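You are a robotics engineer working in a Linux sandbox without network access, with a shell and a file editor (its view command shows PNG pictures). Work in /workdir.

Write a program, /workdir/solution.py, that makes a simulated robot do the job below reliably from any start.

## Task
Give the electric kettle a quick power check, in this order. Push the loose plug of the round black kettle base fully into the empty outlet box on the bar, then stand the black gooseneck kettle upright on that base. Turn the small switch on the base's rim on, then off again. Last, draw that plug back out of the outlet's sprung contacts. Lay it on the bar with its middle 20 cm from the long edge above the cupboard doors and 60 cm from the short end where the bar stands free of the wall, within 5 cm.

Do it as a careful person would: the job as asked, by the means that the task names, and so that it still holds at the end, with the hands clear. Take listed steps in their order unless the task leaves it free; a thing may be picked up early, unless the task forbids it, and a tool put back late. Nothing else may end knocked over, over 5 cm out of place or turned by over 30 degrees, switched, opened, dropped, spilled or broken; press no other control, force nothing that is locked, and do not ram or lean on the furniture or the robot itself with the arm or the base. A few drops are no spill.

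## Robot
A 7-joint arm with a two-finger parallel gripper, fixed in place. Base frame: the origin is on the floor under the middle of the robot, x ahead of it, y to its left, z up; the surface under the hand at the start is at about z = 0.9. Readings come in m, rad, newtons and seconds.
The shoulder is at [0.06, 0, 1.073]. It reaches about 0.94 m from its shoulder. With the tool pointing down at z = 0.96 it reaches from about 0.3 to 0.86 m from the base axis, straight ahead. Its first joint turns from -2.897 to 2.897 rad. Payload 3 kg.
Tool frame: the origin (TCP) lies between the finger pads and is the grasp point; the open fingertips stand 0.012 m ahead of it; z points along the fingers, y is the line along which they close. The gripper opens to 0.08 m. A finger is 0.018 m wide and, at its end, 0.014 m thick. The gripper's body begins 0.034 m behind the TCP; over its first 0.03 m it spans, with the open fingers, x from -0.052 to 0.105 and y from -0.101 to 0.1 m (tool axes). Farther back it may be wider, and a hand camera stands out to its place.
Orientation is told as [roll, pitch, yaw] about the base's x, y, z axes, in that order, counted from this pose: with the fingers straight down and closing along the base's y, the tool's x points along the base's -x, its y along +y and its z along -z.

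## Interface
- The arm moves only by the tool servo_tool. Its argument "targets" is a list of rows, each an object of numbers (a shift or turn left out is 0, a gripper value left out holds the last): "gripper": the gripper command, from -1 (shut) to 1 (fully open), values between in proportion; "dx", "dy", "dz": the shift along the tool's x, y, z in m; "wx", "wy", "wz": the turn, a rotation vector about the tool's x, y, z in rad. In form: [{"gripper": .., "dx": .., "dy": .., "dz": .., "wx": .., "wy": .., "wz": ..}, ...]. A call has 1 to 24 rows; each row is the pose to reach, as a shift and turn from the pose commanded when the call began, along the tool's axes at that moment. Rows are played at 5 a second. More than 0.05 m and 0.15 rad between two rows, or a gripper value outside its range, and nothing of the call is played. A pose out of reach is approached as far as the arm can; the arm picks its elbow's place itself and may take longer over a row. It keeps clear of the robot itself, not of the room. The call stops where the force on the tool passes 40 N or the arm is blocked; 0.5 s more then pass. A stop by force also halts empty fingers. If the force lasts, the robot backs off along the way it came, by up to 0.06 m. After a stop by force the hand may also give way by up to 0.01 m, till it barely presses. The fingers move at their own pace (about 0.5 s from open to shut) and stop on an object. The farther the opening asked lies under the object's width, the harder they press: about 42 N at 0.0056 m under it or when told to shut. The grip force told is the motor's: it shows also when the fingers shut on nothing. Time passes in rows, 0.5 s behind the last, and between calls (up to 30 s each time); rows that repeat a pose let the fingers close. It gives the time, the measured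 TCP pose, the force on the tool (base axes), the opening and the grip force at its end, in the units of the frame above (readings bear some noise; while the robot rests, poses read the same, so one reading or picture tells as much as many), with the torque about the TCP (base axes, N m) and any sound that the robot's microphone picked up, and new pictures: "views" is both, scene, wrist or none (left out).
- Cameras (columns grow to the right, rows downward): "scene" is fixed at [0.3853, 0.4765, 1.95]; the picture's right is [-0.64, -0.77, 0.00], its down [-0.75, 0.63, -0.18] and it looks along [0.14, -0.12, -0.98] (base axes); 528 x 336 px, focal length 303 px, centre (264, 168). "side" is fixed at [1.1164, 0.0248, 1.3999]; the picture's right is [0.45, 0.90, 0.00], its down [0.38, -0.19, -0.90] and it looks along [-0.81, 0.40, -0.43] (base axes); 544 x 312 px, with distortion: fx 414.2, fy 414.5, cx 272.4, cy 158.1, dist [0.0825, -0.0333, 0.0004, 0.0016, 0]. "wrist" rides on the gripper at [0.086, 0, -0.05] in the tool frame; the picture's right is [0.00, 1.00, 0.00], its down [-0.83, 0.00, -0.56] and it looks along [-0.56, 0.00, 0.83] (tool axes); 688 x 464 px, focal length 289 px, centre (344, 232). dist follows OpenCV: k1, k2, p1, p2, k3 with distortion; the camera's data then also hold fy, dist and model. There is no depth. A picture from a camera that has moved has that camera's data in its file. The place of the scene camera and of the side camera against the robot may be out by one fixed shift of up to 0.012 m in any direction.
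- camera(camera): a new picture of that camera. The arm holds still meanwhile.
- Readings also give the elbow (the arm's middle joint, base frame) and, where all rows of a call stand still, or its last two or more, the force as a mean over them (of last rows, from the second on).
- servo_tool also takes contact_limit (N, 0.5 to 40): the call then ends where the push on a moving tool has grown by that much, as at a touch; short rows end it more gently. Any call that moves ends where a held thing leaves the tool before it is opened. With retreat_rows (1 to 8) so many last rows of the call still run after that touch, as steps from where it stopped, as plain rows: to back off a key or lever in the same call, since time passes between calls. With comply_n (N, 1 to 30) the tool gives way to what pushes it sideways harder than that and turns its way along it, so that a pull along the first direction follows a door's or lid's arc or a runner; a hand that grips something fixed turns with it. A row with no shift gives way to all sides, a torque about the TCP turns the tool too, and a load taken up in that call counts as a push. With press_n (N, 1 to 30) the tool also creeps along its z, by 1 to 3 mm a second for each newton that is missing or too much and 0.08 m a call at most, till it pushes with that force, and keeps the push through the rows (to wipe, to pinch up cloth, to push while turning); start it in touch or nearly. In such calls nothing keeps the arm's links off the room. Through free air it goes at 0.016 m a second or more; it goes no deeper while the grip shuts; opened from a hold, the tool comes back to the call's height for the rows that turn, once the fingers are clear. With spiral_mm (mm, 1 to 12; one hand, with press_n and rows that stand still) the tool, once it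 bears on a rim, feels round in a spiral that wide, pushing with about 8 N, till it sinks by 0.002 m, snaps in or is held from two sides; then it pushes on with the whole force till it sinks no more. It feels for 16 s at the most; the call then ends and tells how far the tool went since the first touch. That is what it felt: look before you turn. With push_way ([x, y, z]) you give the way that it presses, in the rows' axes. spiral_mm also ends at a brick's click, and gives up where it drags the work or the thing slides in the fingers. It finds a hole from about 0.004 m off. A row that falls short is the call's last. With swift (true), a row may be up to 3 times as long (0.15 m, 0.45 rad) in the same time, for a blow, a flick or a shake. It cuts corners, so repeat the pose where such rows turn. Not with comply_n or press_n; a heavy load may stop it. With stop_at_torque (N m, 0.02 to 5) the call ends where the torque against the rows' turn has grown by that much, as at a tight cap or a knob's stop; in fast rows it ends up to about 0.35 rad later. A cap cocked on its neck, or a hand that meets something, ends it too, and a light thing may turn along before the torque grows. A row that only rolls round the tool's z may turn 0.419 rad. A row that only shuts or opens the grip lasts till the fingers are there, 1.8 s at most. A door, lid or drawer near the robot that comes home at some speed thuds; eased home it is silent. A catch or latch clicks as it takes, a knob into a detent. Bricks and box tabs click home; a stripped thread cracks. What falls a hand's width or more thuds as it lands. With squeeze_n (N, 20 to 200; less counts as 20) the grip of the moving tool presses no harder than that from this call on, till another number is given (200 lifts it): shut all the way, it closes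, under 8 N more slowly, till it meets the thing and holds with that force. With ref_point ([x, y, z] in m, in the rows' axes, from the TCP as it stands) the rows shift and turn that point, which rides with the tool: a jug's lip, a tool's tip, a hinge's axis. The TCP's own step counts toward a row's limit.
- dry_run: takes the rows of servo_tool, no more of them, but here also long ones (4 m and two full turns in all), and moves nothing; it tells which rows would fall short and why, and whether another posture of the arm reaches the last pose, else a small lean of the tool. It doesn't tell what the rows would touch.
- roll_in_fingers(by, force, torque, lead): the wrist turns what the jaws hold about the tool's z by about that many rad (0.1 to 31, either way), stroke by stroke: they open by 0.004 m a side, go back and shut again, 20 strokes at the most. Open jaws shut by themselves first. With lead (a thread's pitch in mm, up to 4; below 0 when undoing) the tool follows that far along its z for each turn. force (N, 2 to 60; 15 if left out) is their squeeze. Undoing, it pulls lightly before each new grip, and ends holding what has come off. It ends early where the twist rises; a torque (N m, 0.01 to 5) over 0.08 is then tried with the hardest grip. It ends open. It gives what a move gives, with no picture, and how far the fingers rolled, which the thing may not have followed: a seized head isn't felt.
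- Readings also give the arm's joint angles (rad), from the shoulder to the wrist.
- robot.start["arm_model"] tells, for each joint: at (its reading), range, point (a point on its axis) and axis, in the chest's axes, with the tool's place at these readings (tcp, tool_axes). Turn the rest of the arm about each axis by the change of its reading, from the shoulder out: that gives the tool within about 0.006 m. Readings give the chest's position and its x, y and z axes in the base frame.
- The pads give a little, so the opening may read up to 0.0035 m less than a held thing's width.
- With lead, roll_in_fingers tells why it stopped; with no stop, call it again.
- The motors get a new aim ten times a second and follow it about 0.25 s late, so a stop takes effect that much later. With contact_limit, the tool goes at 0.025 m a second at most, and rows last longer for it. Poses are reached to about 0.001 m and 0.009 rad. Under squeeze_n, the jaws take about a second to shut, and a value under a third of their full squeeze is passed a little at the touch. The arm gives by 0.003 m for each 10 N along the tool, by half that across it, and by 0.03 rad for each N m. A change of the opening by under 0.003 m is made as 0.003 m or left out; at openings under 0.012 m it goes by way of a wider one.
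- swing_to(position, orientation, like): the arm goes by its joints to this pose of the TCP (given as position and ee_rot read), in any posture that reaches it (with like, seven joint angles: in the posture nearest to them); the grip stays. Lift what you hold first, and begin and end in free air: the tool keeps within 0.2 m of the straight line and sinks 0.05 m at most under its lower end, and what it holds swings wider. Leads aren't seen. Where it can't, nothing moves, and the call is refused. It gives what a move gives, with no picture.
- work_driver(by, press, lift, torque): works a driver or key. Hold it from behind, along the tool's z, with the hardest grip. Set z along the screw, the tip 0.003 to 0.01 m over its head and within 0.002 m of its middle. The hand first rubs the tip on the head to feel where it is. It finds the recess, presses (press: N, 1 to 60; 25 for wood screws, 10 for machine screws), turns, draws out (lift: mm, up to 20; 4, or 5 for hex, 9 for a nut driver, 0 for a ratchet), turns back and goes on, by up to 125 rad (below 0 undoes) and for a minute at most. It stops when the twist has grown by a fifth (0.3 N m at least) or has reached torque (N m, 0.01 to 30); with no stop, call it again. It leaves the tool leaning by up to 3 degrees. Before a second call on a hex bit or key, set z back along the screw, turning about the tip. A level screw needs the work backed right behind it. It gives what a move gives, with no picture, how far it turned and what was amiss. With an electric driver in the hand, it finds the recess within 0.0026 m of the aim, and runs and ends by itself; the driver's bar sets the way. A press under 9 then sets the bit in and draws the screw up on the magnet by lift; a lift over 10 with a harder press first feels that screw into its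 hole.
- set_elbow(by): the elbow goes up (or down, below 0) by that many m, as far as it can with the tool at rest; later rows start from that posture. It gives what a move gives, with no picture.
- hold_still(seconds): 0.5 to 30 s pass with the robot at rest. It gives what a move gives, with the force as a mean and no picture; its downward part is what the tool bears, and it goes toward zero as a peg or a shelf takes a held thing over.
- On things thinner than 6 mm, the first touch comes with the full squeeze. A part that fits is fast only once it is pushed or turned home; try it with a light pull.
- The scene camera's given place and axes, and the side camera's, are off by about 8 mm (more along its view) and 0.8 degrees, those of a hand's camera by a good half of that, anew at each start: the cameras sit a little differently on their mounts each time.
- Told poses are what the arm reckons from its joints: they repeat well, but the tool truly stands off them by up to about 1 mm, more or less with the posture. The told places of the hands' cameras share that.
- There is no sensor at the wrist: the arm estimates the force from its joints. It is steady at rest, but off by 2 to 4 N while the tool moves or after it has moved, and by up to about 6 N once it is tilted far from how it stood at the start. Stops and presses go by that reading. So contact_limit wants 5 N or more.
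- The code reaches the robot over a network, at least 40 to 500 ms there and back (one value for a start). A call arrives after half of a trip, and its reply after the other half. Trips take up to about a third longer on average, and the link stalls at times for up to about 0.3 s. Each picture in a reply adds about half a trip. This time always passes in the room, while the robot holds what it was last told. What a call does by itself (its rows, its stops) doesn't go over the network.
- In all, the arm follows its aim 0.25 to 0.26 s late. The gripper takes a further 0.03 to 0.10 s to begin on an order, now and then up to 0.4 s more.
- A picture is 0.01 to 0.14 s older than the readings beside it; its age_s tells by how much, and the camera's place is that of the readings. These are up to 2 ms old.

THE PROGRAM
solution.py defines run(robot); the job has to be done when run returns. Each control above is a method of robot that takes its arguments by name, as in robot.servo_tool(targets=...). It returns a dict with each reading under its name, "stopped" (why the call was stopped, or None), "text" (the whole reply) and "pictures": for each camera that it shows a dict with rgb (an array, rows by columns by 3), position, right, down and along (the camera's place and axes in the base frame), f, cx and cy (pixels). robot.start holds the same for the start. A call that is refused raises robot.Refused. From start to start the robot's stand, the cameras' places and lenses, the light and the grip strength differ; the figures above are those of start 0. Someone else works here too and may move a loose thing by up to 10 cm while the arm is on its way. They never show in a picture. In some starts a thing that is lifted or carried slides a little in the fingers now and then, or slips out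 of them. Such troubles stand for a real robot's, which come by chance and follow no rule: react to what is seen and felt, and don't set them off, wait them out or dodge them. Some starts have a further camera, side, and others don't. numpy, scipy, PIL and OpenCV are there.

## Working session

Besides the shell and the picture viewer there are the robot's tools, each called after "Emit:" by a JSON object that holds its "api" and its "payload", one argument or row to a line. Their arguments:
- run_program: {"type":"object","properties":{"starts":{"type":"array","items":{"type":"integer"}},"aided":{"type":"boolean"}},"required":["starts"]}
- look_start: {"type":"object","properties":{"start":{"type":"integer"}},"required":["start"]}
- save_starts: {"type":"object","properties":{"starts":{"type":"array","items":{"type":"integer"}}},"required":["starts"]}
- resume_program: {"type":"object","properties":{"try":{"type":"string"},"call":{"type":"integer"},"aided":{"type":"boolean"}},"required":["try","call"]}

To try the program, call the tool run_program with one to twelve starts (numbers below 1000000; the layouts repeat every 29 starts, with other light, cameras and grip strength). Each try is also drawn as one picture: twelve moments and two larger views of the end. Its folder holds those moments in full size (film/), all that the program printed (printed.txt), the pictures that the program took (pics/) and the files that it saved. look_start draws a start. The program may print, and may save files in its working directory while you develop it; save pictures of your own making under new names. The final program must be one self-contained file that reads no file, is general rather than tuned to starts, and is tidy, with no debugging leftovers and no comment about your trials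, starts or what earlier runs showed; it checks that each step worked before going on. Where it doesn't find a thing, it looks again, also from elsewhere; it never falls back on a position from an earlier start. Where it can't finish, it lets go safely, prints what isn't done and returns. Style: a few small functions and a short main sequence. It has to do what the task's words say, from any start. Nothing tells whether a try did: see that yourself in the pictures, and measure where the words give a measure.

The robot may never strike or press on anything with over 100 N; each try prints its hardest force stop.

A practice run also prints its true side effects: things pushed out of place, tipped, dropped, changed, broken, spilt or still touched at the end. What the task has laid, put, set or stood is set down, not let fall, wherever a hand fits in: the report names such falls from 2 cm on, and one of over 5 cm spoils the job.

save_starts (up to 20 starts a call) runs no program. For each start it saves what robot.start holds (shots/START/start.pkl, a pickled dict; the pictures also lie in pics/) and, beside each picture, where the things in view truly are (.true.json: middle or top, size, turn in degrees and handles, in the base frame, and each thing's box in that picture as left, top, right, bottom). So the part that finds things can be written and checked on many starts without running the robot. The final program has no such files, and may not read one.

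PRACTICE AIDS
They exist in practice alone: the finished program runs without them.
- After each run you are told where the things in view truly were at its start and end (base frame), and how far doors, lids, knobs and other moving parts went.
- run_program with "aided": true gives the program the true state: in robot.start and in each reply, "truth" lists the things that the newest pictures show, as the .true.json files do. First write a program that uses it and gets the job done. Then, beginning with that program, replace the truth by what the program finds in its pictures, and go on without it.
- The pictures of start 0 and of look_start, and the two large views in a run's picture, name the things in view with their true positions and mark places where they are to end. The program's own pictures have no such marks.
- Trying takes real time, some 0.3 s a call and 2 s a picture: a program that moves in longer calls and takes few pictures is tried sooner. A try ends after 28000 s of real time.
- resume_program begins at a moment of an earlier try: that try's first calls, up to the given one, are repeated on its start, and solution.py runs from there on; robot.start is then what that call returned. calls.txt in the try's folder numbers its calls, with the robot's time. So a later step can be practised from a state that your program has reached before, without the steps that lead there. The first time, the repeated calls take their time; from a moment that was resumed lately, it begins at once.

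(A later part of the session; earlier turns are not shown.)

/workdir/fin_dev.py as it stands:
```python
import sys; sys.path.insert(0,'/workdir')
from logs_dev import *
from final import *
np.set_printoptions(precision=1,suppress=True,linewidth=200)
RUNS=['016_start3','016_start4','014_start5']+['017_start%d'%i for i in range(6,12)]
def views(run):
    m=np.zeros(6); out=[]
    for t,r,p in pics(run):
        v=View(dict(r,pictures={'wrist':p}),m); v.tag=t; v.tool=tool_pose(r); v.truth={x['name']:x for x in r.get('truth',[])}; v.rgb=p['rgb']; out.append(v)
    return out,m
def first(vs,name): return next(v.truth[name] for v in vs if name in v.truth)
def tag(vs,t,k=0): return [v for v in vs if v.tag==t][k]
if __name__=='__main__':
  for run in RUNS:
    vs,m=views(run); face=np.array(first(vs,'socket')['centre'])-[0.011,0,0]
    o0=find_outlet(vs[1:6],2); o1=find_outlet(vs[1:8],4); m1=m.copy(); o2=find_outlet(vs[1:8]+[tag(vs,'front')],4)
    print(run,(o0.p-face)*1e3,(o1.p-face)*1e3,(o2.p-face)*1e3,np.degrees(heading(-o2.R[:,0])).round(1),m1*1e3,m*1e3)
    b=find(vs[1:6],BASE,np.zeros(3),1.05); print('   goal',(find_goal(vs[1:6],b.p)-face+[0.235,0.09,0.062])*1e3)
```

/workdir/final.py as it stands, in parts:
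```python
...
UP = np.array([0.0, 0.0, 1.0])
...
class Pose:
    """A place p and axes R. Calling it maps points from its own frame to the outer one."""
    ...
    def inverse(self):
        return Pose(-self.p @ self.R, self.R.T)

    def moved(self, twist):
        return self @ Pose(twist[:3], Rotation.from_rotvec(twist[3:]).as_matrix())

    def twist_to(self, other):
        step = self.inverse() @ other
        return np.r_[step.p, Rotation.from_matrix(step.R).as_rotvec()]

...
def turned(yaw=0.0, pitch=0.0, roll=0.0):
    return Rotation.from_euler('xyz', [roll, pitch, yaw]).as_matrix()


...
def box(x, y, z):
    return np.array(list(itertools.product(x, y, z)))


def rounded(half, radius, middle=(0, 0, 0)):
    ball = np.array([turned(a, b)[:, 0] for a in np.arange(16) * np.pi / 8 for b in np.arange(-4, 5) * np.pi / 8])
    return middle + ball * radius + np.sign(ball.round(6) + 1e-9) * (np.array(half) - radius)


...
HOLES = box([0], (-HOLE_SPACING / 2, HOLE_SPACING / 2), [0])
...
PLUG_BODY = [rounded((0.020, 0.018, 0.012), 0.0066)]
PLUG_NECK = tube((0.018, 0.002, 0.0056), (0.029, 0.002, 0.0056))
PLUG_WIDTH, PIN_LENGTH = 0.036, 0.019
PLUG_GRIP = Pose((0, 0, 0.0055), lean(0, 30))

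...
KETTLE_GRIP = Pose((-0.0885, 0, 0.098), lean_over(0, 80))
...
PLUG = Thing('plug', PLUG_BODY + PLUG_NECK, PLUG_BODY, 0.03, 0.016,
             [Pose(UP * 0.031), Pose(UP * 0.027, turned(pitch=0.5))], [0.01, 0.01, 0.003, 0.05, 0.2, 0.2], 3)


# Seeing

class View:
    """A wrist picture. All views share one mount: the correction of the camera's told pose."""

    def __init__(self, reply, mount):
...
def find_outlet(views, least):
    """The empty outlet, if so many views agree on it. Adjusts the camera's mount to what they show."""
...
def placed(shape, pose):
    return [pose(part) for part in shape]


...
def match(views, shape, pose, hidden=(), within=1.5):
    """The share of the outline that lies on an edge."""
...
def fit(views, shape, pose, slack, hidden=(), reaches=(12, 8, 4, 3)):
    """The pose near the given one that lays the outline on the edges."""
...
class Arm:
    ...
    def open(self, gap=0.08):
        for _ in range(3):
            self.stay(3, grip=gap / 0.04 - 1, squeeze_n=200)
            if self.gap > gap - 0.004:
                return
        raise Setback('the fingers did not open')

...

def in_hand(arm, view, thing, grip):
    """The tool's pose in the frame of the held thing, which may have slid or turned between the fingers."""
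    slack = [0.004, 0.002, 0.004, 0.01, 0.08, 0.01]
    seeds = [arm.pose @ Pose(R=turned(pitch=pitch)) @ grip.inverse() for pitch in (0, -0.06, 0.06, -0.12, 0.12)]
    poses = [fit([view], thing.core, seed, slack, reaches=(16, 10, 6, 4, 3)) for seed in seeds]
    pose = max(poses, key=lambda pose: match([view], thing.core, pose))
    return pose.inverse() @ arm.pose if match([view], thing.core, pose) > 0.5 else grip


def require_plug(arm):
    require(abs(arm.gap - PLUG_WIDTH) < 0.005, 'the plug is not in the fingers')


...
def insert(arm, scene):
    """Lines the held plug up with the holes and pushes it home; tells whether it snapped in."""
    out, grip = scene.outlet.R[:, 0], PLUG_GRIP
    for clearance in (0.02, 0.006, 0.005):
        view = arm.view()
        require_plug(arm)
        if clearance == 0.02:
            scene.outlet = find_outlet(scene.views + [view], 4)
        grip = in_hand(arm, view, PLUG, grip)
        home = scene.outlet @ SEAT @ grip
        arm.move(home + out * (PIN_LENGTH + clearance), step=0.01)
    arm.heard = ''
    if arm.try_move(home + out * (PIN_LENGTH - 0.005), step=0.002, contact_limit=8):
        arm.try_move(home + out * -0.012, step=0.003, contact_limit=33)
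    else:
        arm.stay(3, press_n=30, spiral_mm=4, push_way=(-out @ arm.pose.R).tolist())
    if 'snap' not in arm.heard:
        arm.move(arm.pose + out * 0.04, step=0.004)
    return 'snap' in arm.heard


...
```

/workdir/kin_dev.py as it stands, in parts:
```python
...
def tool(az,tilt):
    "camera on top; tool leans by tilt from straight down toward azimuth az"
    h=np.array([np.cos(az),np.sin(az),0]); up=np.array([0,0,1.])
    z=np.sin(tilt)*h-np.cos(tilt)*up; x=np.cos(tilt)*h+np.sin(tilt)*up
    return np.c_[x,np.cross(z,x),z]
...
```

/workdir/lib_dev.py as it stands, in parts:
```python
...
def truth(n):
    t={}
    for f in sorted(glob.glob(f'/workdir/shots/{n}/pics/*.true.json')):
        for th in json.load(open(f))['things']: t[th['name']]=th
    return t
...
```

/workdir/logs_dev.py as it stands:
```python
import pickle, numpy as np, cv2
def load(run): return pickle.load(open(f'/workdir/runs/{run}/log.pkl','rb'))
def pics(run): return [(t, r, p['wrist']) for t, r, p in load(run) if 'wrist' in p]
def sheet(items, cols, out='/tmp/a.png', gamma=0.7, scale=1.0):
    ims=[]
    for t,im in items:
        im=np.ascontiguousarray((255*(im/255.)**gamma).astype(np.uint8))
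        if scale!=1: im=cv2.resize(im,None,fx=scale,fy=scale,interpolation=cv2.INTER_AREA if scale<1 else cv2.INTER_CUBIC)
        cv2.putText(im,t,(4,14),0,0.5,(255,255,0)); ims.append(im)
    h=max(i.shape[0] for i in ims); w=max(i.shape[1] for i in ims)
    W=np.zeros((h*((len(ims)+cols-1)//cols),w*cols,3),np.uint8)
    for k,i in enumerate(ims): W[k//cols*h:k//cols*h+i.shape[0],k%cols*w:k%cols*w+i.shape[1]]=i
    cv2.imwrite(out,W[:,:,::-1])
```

View /tmp/a.png

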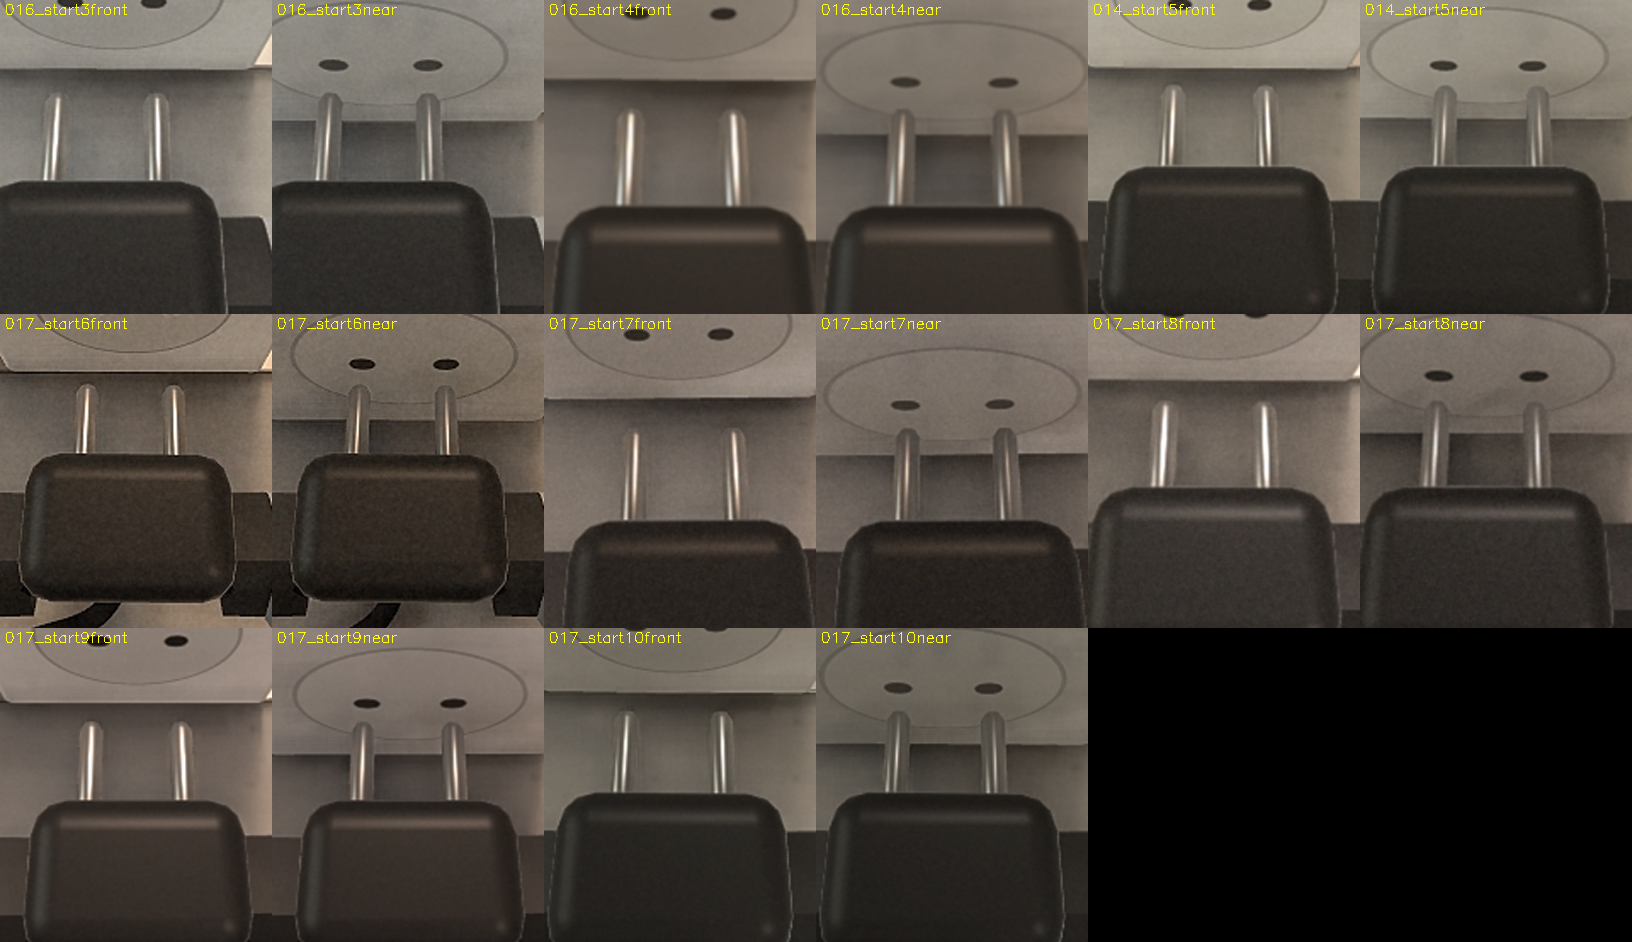

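```bash
cd /workdir; cat > /tmp/t5.py <<'EOF'
import sys,time; sys.path.insert(0,'/workdir')
from fin_dev import *
PL='kettle base plug'
D=[]
for run in RUNS:
    vs,m=views(run); o=find_outlet(vs[1:8]+[tag(vs,'front')],4); v=tag(vs,'near')
    face=np.array(first(vs,'socket')['centre'])-[0.011,0,0]
    true=Pose(v.truth[PL]['centre'],turned(np.pi,np.pi/2+0.01))@Pose((0,0,0.010))
    D.append((v,o.p-face,true))
def pins(r): return [np.r_[rounded([r]*3,r,(0,y,-0.031+r)),rounded([r]*3,r,(0,y,-0.011))] for y in HOLES[:,1]]
for name,shape in(('body',PLUG_BODY),('pins2.0',PLUG_BODY+pins(.002)),('pins2.3',PLUG_BODY+pins(.0023))):
  for sp in(0.005,0.015,0.04):
    for slide in([0]*6,[0,0,0,0,.1,0],[0,0,0,0,-.1,0],[.003,0,0,0,0,0],[0,0,.004,0,0,0]):
        E=[]
        for v,bias,true in D:
            seed=(v.tool@PLUG_GRIP.inverse()).moved(np.array(slide,float))
            p=fit([v],PLUG_BODY,seed,[.003,.002,.003,.01,sp,.01],reaches=(16,10,6))
            p=fit([v],shape,p,[.003,.002,.003,.01,sp,.01],reaches=(6,4,3))
            E.append(np.r_[(p([0,0,-.031])-true([0,0,-.031])-bias)*1e3,np.degrees(true.twist_to(p)[4])])
        E=np.array(E); print(name,sp,slide,'mean',E.mean(0),'sd',E.std(0),'max z',np.abs(E[:,2]).max().round(1))
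EOF
python3 /tmp/t5.py
```

```text
body 0.005 [0, 0, 0, 0, 0, 0] mean [ 0.5 -0.4 -0.2 -0.7] sd [0.6 0.4 0.7 0.2] max z 1.3
body 0.005 [0, 0, 0, 0, 0.1, 0] mean [ 1.8 -0.4  2.9  5. ] sd [0.6 0.4 0.5 0.2] max z 3.9
body 0.005 [0, 0, 0, 0, -0.1, 0] mean [-0.4 -0.4 -4.6 -5.9] sd [0.7 0.7 2.4 0.4] max z 10.2
body 0.005 [0.003, 0, 0, 0, 0, 0] mean [ 0.5 -0.4 -0.2 -0.7] sd [0.6 0.4 0.7 0.2] max z 1.3
body 0.005 [0, 0, 0.004, 0, 0, 0] mean [-1.9  0.4  4.7 -0.7] sd [1.8 2.5 6.7 0.2] max z 13.5
body 0.015 [0, 0, 0, 0, 0, 0] mean [ 0.5 -0.4 -0.1 -0.6] sd [0.6 0.4 0.7 0.3] max z 1.6
body 0.015 [0, 0, 0, 0, 0.1, 0] mean [ 1.7 -0.4  2.9  4.9] sd [0.6 0.4 0.5 0.3] max z 3.9
body 0.015 [0, 0, 0, 0, -0.1, 0] mean [-0.5 -0.3 -1.9 -4.4] sd [0.5 0.4 1.4 1.9] max z 3.4
body 0.015 [0.003, 0, 0, 0, 0, 0] mean [ 0.5 -0.4 -0.1 -0.5] sd [0.6 0.4 0.7 0.3] max z 1.6
body 0.015 [0, 0, 0.004, 0, 0, 0] mean [-2.   0.2  5.1 -0.7] sd [1.8 2.4 6.8 0.3] max z 13.7
body 0.04 [0, 0, 0, 0, 0, 0] mean [ 0.6 -0.4  0.1 -0.1] sd [0.7 0.4 0.6 0.7] max z 1.6
body 0.04 [0, 0, 0, 0, 0.1, 0] mean [ 1.6 -0.4  2.6  4.4] sd [0.6 0.4 0.9 1.1] max z 4.4
body 0.04 [0, 0, 0, 0, -0.1, 0] mean [-0.6 -0.3 -2.1 -4.9] sd [0.8 0.4 2.  3.2] max z 5.4
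body 0.04 [0.003, 0, 0, 0, 0, 0] mean [ 0.6 -0.4  0.2 -0.1] sd [0.7 0.4 0.6 0.7] max z 1.6
body 0.04 [0, 0, 0.004, 0, 0, 0] mean [-2.   0.2  5.  -0.8] sd [1.8 1.9 6.2 0.7] max z 12.4
pins2.0 0.005 [0, 0, 0, 0, 0, 0] mean [ 0.6 -0.4  0.  -0.4] sd [0.6 0.3 0.7 0.2] max z 1.6
pins2.0 0.005 [0, 0, 0, 0, 0.1, 0] mean [ 1.7 -0.3  2.8  4.9] sd [0.6 0.3 0.5 0.2] max z 3.8
pins2.0 0.005 [0, 0, 0, 0, -0.1, 0] mean [-0.4 -1.1 -4.8 -6. ] sd [0.7 0.9 2.3 0.4] max z 9.9
pins2.0 0.005 [0.003, 0, 0, 0, 0, 0] mean [ 0.6 -0.4  0.  -0.4] sd [0.6 0.3 0.7 0.2] max z 1.6
pins2.0 0.005 [0, 0, 0.004, 0, 0, 0] mean [-1.8  1.1  3.7 -0.6] sd [1.8 2.  6.6 0.3] max z 11.7
pins2.0 0.015 [0, 0, 0, 0, 0, 0] mean [ 0.8 -0.3  0.4  0.4] sd [0.6 0.3 0.6 0.2] max z 1.7
pins2.0 0.015 [0, 0, 0, 0, 0.1, 0] mean [ 1.4 -0.3  1.7  3.2] sd [0.6 0.3 0.7 0.7] max z 3.5
pins2.0 0.015 [0, 0, 0, 0, -0.1, 0] mean [-0.4 -0.8 -1.7 -4.1] sd [0.6 0.7 1.5 2.1] max z 3.5
pins2.0 0.015 [0.003, 0, 0, 0, 0, 0] mean [ 0.8 -0.3  0.4  0.4] sd [0.6 0.4 0.6 0.2] max z 1.7
pins2.0 0.015 [0, 0, 0.004, 0, 0, 0] mean [-1.8  0.7  4.3 -0.5] sd [1.8 2.4 6.1 0.8] max z 11.8
pins2.0 0.04 [0, 0, 0, 0, 0, 0] mean [ 0.8 -0.3  0.4  0.6] sd [0.6 0.4 0.6 0.2] max z 1.7
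pins2.0 0.04 [0, 0, 0, 0, 0.1, 0] mean [ 0.9 -0.3  0.5  0.8] sd [0.6 0.3 0.6 0.3] max z 1.8
pins2.0 0.04 [0, 0, 0, 0, -0.1, 0] mean [-0.  -0.9 -0.9 -2.3] sd [1.1 0.9 2.2 4.2] max z 5.0
pins2.0 0.04 [0.003, 0, 0, 0, 0, 0] mean [ 0.8 -0.3  0.4  0.6] sd [0.6 0.3 0.6 0.3] max z 1.7
pins2.0 0.04 [0, 0, 0.004, 0, 0, 0] mean [-2.1  0.7  4.1 -1.5] sd [1.6 1.8 6.8 2.8] max z 11.1
pins2.3 0.005 [0, 0, 0, 0, 0, 0] mean [ 0.6 -0.2  0.1 -0.4] sd [0.6 0.3 0.6 0.2] max z 1.4
pins2.3 0.005 [0, 0, 0, 0, 0.1, 0] mean [ 1.7 -0.1  2.7  4.9] sd [0.6 0.3 0.5 0.2] max z 3.7
pins2.3 0.005 [0, 0, 0, 0, -0.1, 0] mean [-0.4 -0.8 -4.7 -5.9] sd [0.7 1.  2.5 0.4] max z 10.2
pins2.3 0.005 [0.003, 0, 0, 0, 0, 0] mean [ 0.6 -0.2  0.1 -0.4] sd [0.6 0.4 0.6 0.2] max z 1.4
pins2.3 0.005 [0, 0, 0.004, 0, 0, 0] mean [-1.8  0.2  4.  -0.6] sd [1.8 2.2 7.2 0.2] max z 12.1
pins2.3 0.015 [0, 0, 0, 0, 0, 0] mean [ 0.7 -0.2  0.3  0.3] sd [0.6 0.4 0.6 0.2] max z 1.5
pins2.3 0.015 [0, 0, 0, 0, 0.1, 0] mean [ 1.1 -0.2  0.9  2. ] sd [0.5 0.3 1.  1. ] max z 3.2
pins2.3 0.015 [0, 0, 0, 0, -0.1, 0] mean [-0.3 -0.5 -1.5 -3.8] sd [0.5 0.6 1.5 2.1] max z 3.2
pins2.3 0.015 [0.003, 0, 0, 0, 0, 0] mean [ 0.7 -0.2  0.3  0.3] sd [0.6 0.4 0.6 0.2] max z 1.5
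pins2.3 0.015 [0, 0, 0.004, 0, 0, 0] mean [-1.9  0.1  4.7 -0.6] sd [1.7 2.6 6.4 0.7] max z 12.0
pins2.3 0.04 [0, 0, 0, 0, 0, 0] mean [ 0.8 -0.2  0.3  0.4] sd [0.6 0.4 0.6 0.3] max z 1.5
pins2.3 0.04 [0, 0, 0, 0, 0.1, 0] mean [ 0.9 -0.2  0.8  1.2] sd [0.7 0.4 1.1 1.7] max z 3.4
pins2.3 0.04 [0, 0, 0, 0, -0.1, 0] mean [-0.  -0.7 -0.9 -2.4] sd [1.  1.  2.1 4.2] max z 4.8
pins2.3 0.04 [0.003, 0, 0, 0, 0, 0] mean [ 0.8 -0.2  0.3  0.4] sd [0.6 0.4 0.6 0.3] max z 1.5
pins2.3 0.04 [0, 0, 0.004, 0, 0, 0] mean [-2.2 -0.   3.9 -1.6] sd [1.7 2.  6.6 2.4] max z 11.4
```

```bash
cd /workdir; cat > /tmp/t6.py <<'EOF'
import sys,time; sys.path.insert(0,'/workdir')
from fin_dev import *
PL='kettle base plug'
D=[]
for run in RUNS:
    vs,m=views(run); o=find_outlet(vs[1:8]+[tag(vs,'front')],4); v=tag(vs,'near')
    face=np.array(first(vs,'socket')['centre'])-[0.011,0,0]
    true=Pose(v.truth[PL]['centre'],turned(np.pi,np.pi/2+0.01))@Pose((0,0,0.010))
    D.append((v,o.p-face,true))
def pins(r): return [np.r_[rounded([r]*3,r,(0,y,-0.031+r)),rounded([r]*3,r,(0,y,-0.011))] for y in HOLES[:,1]]
shape=PLUG_BODY+pins(.0021)
SL=[Pose(s,turned(pitch=p)) for p in (0,-.09,.09) for s in ((0,0,0),(.005,0,0),(-.005,0,0),(0,0,.005),(0,0,-.005))]
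def ih(v,grip,within,sp):
    slack=[.003,.002,.003,.01,sp,.01]
    poses=[fit([v],shape,v.tool@s@grip.inverse(),slack,reaches=(12,8,6,4,3)) for s in SL]
    p=max(poses,key=lambda p:match([v],shape,p,within=within))
    p=fit([v],shape,p,slack,reaches=(4,3))
    return p,match([v],shape,p)
for within,sp in((1.5,.04),(1.0,.04),(1.0,.08)):
  rng=np.random.default_rng(0)
  for amp in(0,1,2):
    E=[]; t0=time.time()
    for v,bias,true in D*(1+(amp>0)):
        g=PLUG_GRIP.moved(rng.uniform(-1,1,6)*[.004,0,.004,0,.1,0]*amp)
        p,q=ih(v,g,within,sp)
        E.append(np.r_[(p([0,0,-.031])-true([0,0,-.031])-bias)*1e3,np.degrees(true.twist_to(p)[4]),q*10])
    E=np.array(E); print(within,sp,amp,'mean',E.mean(0),'sd',E.std(0),'z',np.sort(np.abs(E[:,2]))[-4:],'%.1fs'%((time.time()-t0)/len(E)))
EOF
python3 /tmp/t6.py
```

```text
1.5 0.04 0 mean [ 0.4 -0.1 -1.7 -6.   6.5] sd [1.3 2.  3.8 8.6 0.3] z [2.4 2.7 7.4 8.8] 0.8s
1.5 0.04 1 mean [ 0.7 -0.6 -0.5 -2.4  6.5] sd [1.  1.7 3.  7.1 0.3] z [2.7 2.8 7.4 8.8] 0.9s
1.5 0.04 2 mean [ 0.4 -1.   2.9  1.   6. ] sd [2.7 1.6 7.1 8.8 0.7] z [ 6.3  7.8 13.1 27.4] 0.9s
1.0 0.04 0 mean [ 0.3 -0.1 -1.4 -3.8  6.5] sd [1.2 2.  3.8 7.5 0.3] z [2.2 2.7 7.4 8.8] 0.9s
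1.0 0.04 1 mean [ 0.6 -0.5 -0.4 -1.4  6.5] sd [1.  1.6 3.  5.9 0.3] z [2.7 2.8 7.4 8.8] 0.9s
1.0 0.04 2 mean [ 0.6 -1.   2.8  0.7  6. ] sd [2.2 1.6 7.  7.9 0.7] z [ 6.3  7.8 13.1 27. ] 1.0s
1.0 0.08 0 mean [ 0.7 -0.5 -0.4 -2.3  6.5] sd [1.2 1.7 2.9 7.2 0.3] z [1.7 2.2 2.9 7.4] 0.9s
1.0 0.08 1 mean [ 0.5 -0.3 -1.9 -3.5  6.5] sd [1.1 1.5 6.  7.8 0.3] z [ 2.9  7.4  8.8 23.4] 0.8s
1.0 0.08 2 mean [-0.5 -1.1  5.   3.4  6.1] sd [ 4.8  1.5 10.2 11.9  0.6] z [ 7.8 13.1 30.5 32.7] 0.9s
```

```bash
cd /workdir; cat > /tmp/t6.py <<'EOF'
import sys,time; sys.path.insert(0,'/workdir')
from fin_dev import *
PL='kettle base plug'
D=[]
for run in RUNS:
    vs,m=views(run); o=find_outlet(vs[1:8]+[tag(vs,'front')],4); v=tag(vs,'near')
    face=np.array(first(vs,'socket')['centre'])-[0.011,0,0]
    true=Pose(v.truth[PL]['centre'],turned(np.pi,np.pi/2+0.01))@Pose((0,0,0.010))
    D.append((v,o.p-face,true))
def pins(r): return [np.r_[rounded([r]*3,r,(0,y,-0.031+r)),rounded([r]*3,r,(0,y,-0.011))] for y in HOLES[:,1]]
shape=PLUG_BODY+pins(.0021)
shaft=[box((-.004,.004),(-.014,.014),(-.0255,-.01))]
SL=[Pose(s,turned(pitch=p)) for p in (0,-.09,.09) for s in ((0,0,0),(.005,0,0),(-.005,0,0),(0,0,.005),(0,0,-.005))]
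def ih(v,grip,mode,sp):
    slack=[.003,.002,.003,.01,sp,.01]
    poses=[fit([v],PLUG_BODY,v.tool@s@grip.inverse(),slack,reaches=(12,8,6,4,3)) for s in SL]
    sc=np.array([match([v],PLUG_BODY,p) for p in poses])
    p=poses[np.argmax(sc>sc.max()-0.04)]
    if mode==1: p=fit([v],shape,p,slack,reaches=(6,4,3))
    if mode==2: p=fit([v],shape,p,slack,placed(shaft,p),reaches=(8,6,4,3))
    if mode==3:
        ps=[fit([v],shape,p.moved(np.array([0,0,0,0,a,0])),slack,placed(shaft,p),reaches=(6,4,3)) for a in(0,-.1,.1)]
        sc=np.array([match([v],shape,q,placed(shaft,q)) for q in ps]); p=ps[np.argmax(sc>sc.max()-0.02)]
    return p,match([v],PLUG_BODY,p)
for mode,sp in((0,.04),(1,.04),(2,.04),(3,.04)):
  rng=np.random.default_rng(0)
  for amp in(0,1,2):
    E=[]; t0=time.time()
    for v,bias,true in D*(1+(amp>0)):
        g=PLUG_GRIP.moved(rng.uniform(-1,1,6)*[.004,0,.004,0,.1,0]*amp)
        p,q=ih(v,g,mode,sp)
        E.append(np.r_[(p([0,0,-.031])-true([0,0,-.031])-bias)*1e3,np.degrees(true.twist_to(p)[4]),q*10])
    E=np.array(E); print(mode,sp,amp,'mean',E.mean(0),'sd',E.std(0),'z',np.sort(np.abs(E[:,2]))[-4:],'%.1fs'%((time.time()-t0)/len(E)))
EOF
python3 /tmp/t6.py
```

```text
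0 0.04 0 mean [ 0.6 -0.4  0.  -0.4  9.9] sd [0.6 0.4 0.6 0.4 0.1] z [0.3 0.6 0.7 1.6] 0.5s
0 0.04 1 mean [ 0.6 -0.4  0.  -0.4  9.9] sd [0.7 0.4 1.3 2.2 0.2] z [1.8 1.9 2.1 2.1] 0.6s
0 0.04 2 mean [-0.4 -0.1  3.2  0.8  9.7] sd [2.5 0.9 6.9 5.9 0.8] z [ 6.6  9.7 17.5 22.2] 0.7s
1 0.04 0 mean [ 0.8 -0.2  0.4  0.6  9.9] sd [0.6 0.3 0.6 0.2 0.1] z [0.6 0.7 0.8 1.7] 0.6s
1 0.04 1 mean [ 0.7 -0.2  0.3  0.3  9.9] sd [0.7 0.4 0.7 1.  0.1] z [0.9 1.4 1.7 1.7] 0.6s
1 0.04 2 mean [-0.1 -0.   3.6  1.5  9.2] sd [2.  1.1 7.1 4.6 1.8] z [11.9 12.4 15.2 21.9] 0.7s
2 0.04 0 mean [ 0.8 -0.2  0.4  0.6  9.9] sd [0.6 0.4 0.6 0.4 0.2] z [0.6 0.7 0.8 1.7] 0.6s
2 0.04 1 mean [ 0.8 -0.2  0.4  0.6  9.9] sd [0.6 0.4 0.6 0.4 0.2] z [0.8 0.8 1.7 1.7] 0.6s
2 0.04 2 mean [-0.2  0.2  3.6  1.7  8.4] sd [2.6 1.1 8.2 5.9 2.5] z [ 8.8 11.6 22.3 25.9] 0.7s
3 0.04 0 mean [ 0.8 -0.2  0.5  0.3  9.5] sd [0.5 0.4 0.6 0.7 1.2] z [0.7 0.7 0.7 1.7] 0.6s
3 0.04 1 mean [ 0.8 -0.2  0.4  0.6  9.9] sd [0.6 0.4 0.6 0.5 0.1] z [0.8 0.8 1.7 1.7] 0.6s
3 0.04 2 mean [0.2 0.1 4.1 2.4 7.8] sd [1.7 1.  6.4 4.7 3.7] z [11.6 12.  14.8 21.1] 0.8s
```

```bash
cd /workdir; python3 - <<'EOF'
s=open('final.py').read()
s=s.replace('''PLUG_WIDTH, PIN_LENGTH = 0.036, 0.019
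''','''PINS = [np.concatenate([rounded([0.0021] * 3, 0.0021, hole - UP * z) for z in (0.011, 0.029)]) for hole in HOLES]
PLUG_WIDTH, PIN_LENGTH = 0.036, 0.019
''')
s=s.replace('''[0.01, 0.01, 0.003, 0.05, 0.2, 0.2], 3)

''','''[0.01, 0.01, 0.003, 0.05, 0.2, 0.2], 3)

# How a held thing may slide and turn between the fingers.
IN_FINGERS = [0.003, 0.002, 0.003, 0.01, 0.04, 0.01]
SLIDES = [Pose((x, 0, z), turned(pitch=pitch)) for pitch in (0, -0.09, 0.09)
          for x, z in ((0, 0), (0.005, 0), (-0.005, 0), (0, 0.005), (0, -0.005))]

''')
a=s.index('def in_hand('); b=s.index('def require_plug')
s=s[:a]+'''def in_hand(arm, view, thing, grip, details=()):
    """The tool's pose in the frame of the held thing, which may have slid since it was held by that grip."""
    poses = [fit([view], thing.core, arm.pose @ slide @ grip.inverse(), IN_FINGERS) for slide in SLIDES]
    matches = np.array([match([view], thing.core, pose) for pose in poses])
    pose = poses[np.argmax(matches > matches.max() - 0.04)]
    pose = fit([view], [*thing.core, *details], pose, IN_FINGERS, reaches=(6, 4, 3))
    return pose.inverse() @ arm.pose if matches.max() > 0.5 else grip


'''+s[b:]
s=s.replace('''        if clearance == 0.02:
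            scene.outlet = find_outlet(scene.views + [view], 4)
        grip = in_hand(arm, view, PLUG, grip)
''','''        if clearance == 0.008:
            scene.outlet = find_outlet(scene.views + [view], 4)
        grip = in_hand(arm, view, PLUG, grip, PINS if clearance < 0.008 else ())
''').replace('for clearance in (0.02, 0.006, 0.005):','for clearance in (0.008, 0.004):')
open('final.py','w').write(s)
EOF
cat > shim_dev.py <<'EOF'


import pickle, sys
_run = run
PL, KE, SW, BA = 'kettle base plug', 'gooseneck kettle', 'kettle switch', "kettle's base"
class Spy:
    def __init__(s, robot):
        s.r, s.start, s.Refused, s.log, s.f = robot, robot.start, robot.Refused, [], open('log.txt', 'w')
    def __getattr__(s, name):
        def call(**kw):
            fr, st = sys._getframe(1), []
            while fr and fr.f_code.co_name != 'carry_out':
                st.append('%s:%d' % (fr.f_code.co_name, fr.f_lineno)); fr = fr.f_back
            r = getattr(s.r, name)(**kw)
            tag = '/'.join(st[::-1][:3])
            extra = [l[:110] for l in r['text'].split('\n') if l.split(':')[0] not in ('time','position','ee_rot','force','ft_torque','finger_gap','grip_force','joint angles','elbow','chest position','chest axes') and not l.startswith('joints allow') and 'mean' not in l]
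            T = {t['name']: (t.get('centre', t.get('top')), t.get('yaw'), t.get('tilt'), t.get('now')) for t in r.get('truth', []) if t['name'] in (PL, KE, SW, BA)} if r.get('pictures') else ''
            print(len(s.log), r['time'], tag, r['position'], r['ee_rot'], 'F', r['force'], r['finger_gap'], extra, 'q', np.round(r['joint angles'], 2).tolist(), T, file=s.f, flush=True)
            s.log.append((tag, {k: v for k, v in r.items() if k != 'pictures'}, {k: v for k, v in r.get('pictures', {}).items() if k == 'wrist'}))
            return r
        return call
def run(robot):
    spy = Spy(robot)
    _ih = in_hand
    def ih(arm, view, thing, grip, details=()):
        g = _ih(arm, view, thing, grip, details); n = PLUG_GRIP if thing is PLUG else KETTLE_GRIP
        t = n.twist_to(g); print('   in_hand', thing.name, (t[:3] * 1e3).round(1), np.degrees(t[3:]).round(1), round(match([view], thing.core, arm.pose @ g.inverse()), 2), file=spy.f)
        return g
    globals()['in_hand'] = ih
    try: _run(spy)
    finally: pickle.dump(spy.log, open('log.pkl', 'wb'))
EOF
cat final.py shim_dev.py > solution.py; python3 -c "import solution"
```

```text
(no output)
```

Emit:
{"api": "run_program", "payload": {
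  "starts": [12,13],
  "aided": true
}}

```text
start 12: the program ran to its end; ended at 159 s after 79 calls; force stops 0; side effects: none; picture: runs/018_start12/film.png
truly, at the start (base frame, m): kettle base plug middle [0.65, 0.28, 0.921], turned 180.0 degrees; socket middle [0.776, 0.34, 0.962], turned -90.0 degrees; gooseneck kettle middle [0.47, 0.707, 0.975], turned 90.0 degrees; kettle's base top [0.485, 0.425, 0.918], turned 90.0 degrees; kettle switch middle [0.377, 0.425, 0.925], turned to -0.0 degrees (shut 0.0, open 14.0); kettle lid middle [0.47, 0.7, 1.059], turned 90.0 degrees; kettle base middle [0.467, 0.425, 0.912], turned 90.0 degrees
truly, at the end (base frame, m): kettle base plug middle [0.717, 0.307, 0.919], turned -130.0 degrees; socket middle [0.776, 0.34, 0.962], turned -90.0 degrees; gooseneck kettle middle [0.47, 0.707, 0.975], turned 90.0 degrees; kettle's base top [0.487, 0.426, 0.918], turned 91.0 degrees; kettle switch middle [0.379, 0.425, 0.925], turned to -0.0 degrees (shut 0.0, open 14.0); kettle base cord middle [0.646, 0.39, 0.914]; kettle base middle [0.469, 0.426, 0.912], turned 91.0 degrees; burr grinder plug middle [0.762, 0.02, 0.962], turned -90.0 degrees; hopper lid middle [0.535, -0.16, 1.256], turned 90.0 degrees; dosing cup middle [0.4, -0.03, 0.925], turned 90.0 degrees; burr grinder cord middle [0.683, -0.038, 0.906]; grinder switch middle [0.438, -0.16, 1.102], turned to 0.0 degrees (shut 0.0, open 60.0); burr grinder middle [0.513, -0.16, 1.074], turned 90.0 degrees
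truly, parts that move: kettle switch turns from 0 (shut) to 14 (open) degrees: -0 at the start, -0 to -0 on the way, -0 at the end; grinder switch turns from 0 (shut) to 60 (open) degrees: 0 at the start, 0 to 0 on the way, 0 at the end; dial turns from 0 (shut) to 355 (open) degrees: 0 at the start, 0 to 0 on the way, 0 at the end
Setback: the arm fell short (stopped in row 11: the arm was blocked; the commanded pose is now the measured one)
Setback: the arm fell short (stopped in row 9: the force on the tool changed by as much as was asked; the commanded pose now lies on the row's line, as far along as the tool got)
Setback: the arm fell short (stopped in row 10: the force on the tool changed by as much as was asked; the commanded pose now lies on the row's line, as far along as the tool got)
Setback: the arm fell short (stopped in row 9: the force on the tool changed by as much as was asked; the commanded pose now lies on the row's line, as far along as the tool got)
Not done: plugging in, standing the kettle on its base, switching on, switching off, unplugging, laying the plug down

start 13: the program ran to its end; ended at 224 s after 113 calls; force stops 0; side effects: none; picture: runs/018_start13/film.png
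truly, at the start (base frame, m): kettle base plug middle [0.6, 0.331, 0.921], turned 180.0 degrees; socket middle [0.726, 0.39, 0.962], turned -90.0 degrees; gooseneck kettle middle [0.42, 0.757, 0.975], turned 90.0 degrees; kettle's base top [0.435, 0.475, 0.918], turned 90.0 degrees; kettle switch middle [0.327, 0.475, 0.925], turned to -0.0 degrees (shut 0.0, open 14.0)
truly, at the end (base frame, m): kettle base plug middle [0.493, 0.306, 0.92], turned 157.0 degrees; socket middle [0.726, 0.39, 0.962], turned -90.0 degrees; gooseneck kettle middle [0.438, 0.481, 0.993], turned 82.0 degrees; kettle's base top [0.436, 0.475, 0.918], turned 89.0 degrees; kettle switch middle [0.328, 0.476, 0.925], turned to -0.0 degrees (shut 0.0, open 14.0); kettle lid middle [0.437, 0.474, 1.077], turned 82.0 degrees; kettle base cord middle [0.549, 0.394, 0.916]; kettle base middle [0.419, 0.475, 0.912], turned 89.0 degrees; dosing cup middle [0.35, 0.02, 0.925], turned 90.0 degrees; grinder switch middle [0.388, -0.11, 1.102], turned to 0.0 degrees (shut 0.0, open 60.0); burr grinder plug middle [0.712, 0.07, 0.962], turned -90.0 degrees; hopper lid middle [0.485, -0.11, 1.256], turned 90.0 degrees; burr grinder middle [0.463, -0.11, 1.074], turned 90.0 degrees; burr grinder cord middle [0.633, 0.012, 0.906]; steel grounds cup middle [0.42, -0.11, 0.957], turned 90.0 degrees
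truly, parts that move: kettle switch turns from 0 (shut) to 14 (open) degrees: -0 at the start, -0 to 14 on the way, -0 at the end; grinder switch turns from 0 (shut) to 60 (open) degrees: 0 at the start, 0 to 0 on the way, 0 at the end; dial turns from 0 (shut) to 355 (open) degrees: 0 at the start, 0 to 0 on the way, 0 at the end; cup cupboard door turns from 0 (shut) to 108 (open) degrees: 0 at the start, 0 to 0 on the way, 0 at the end
The power check is done.
```

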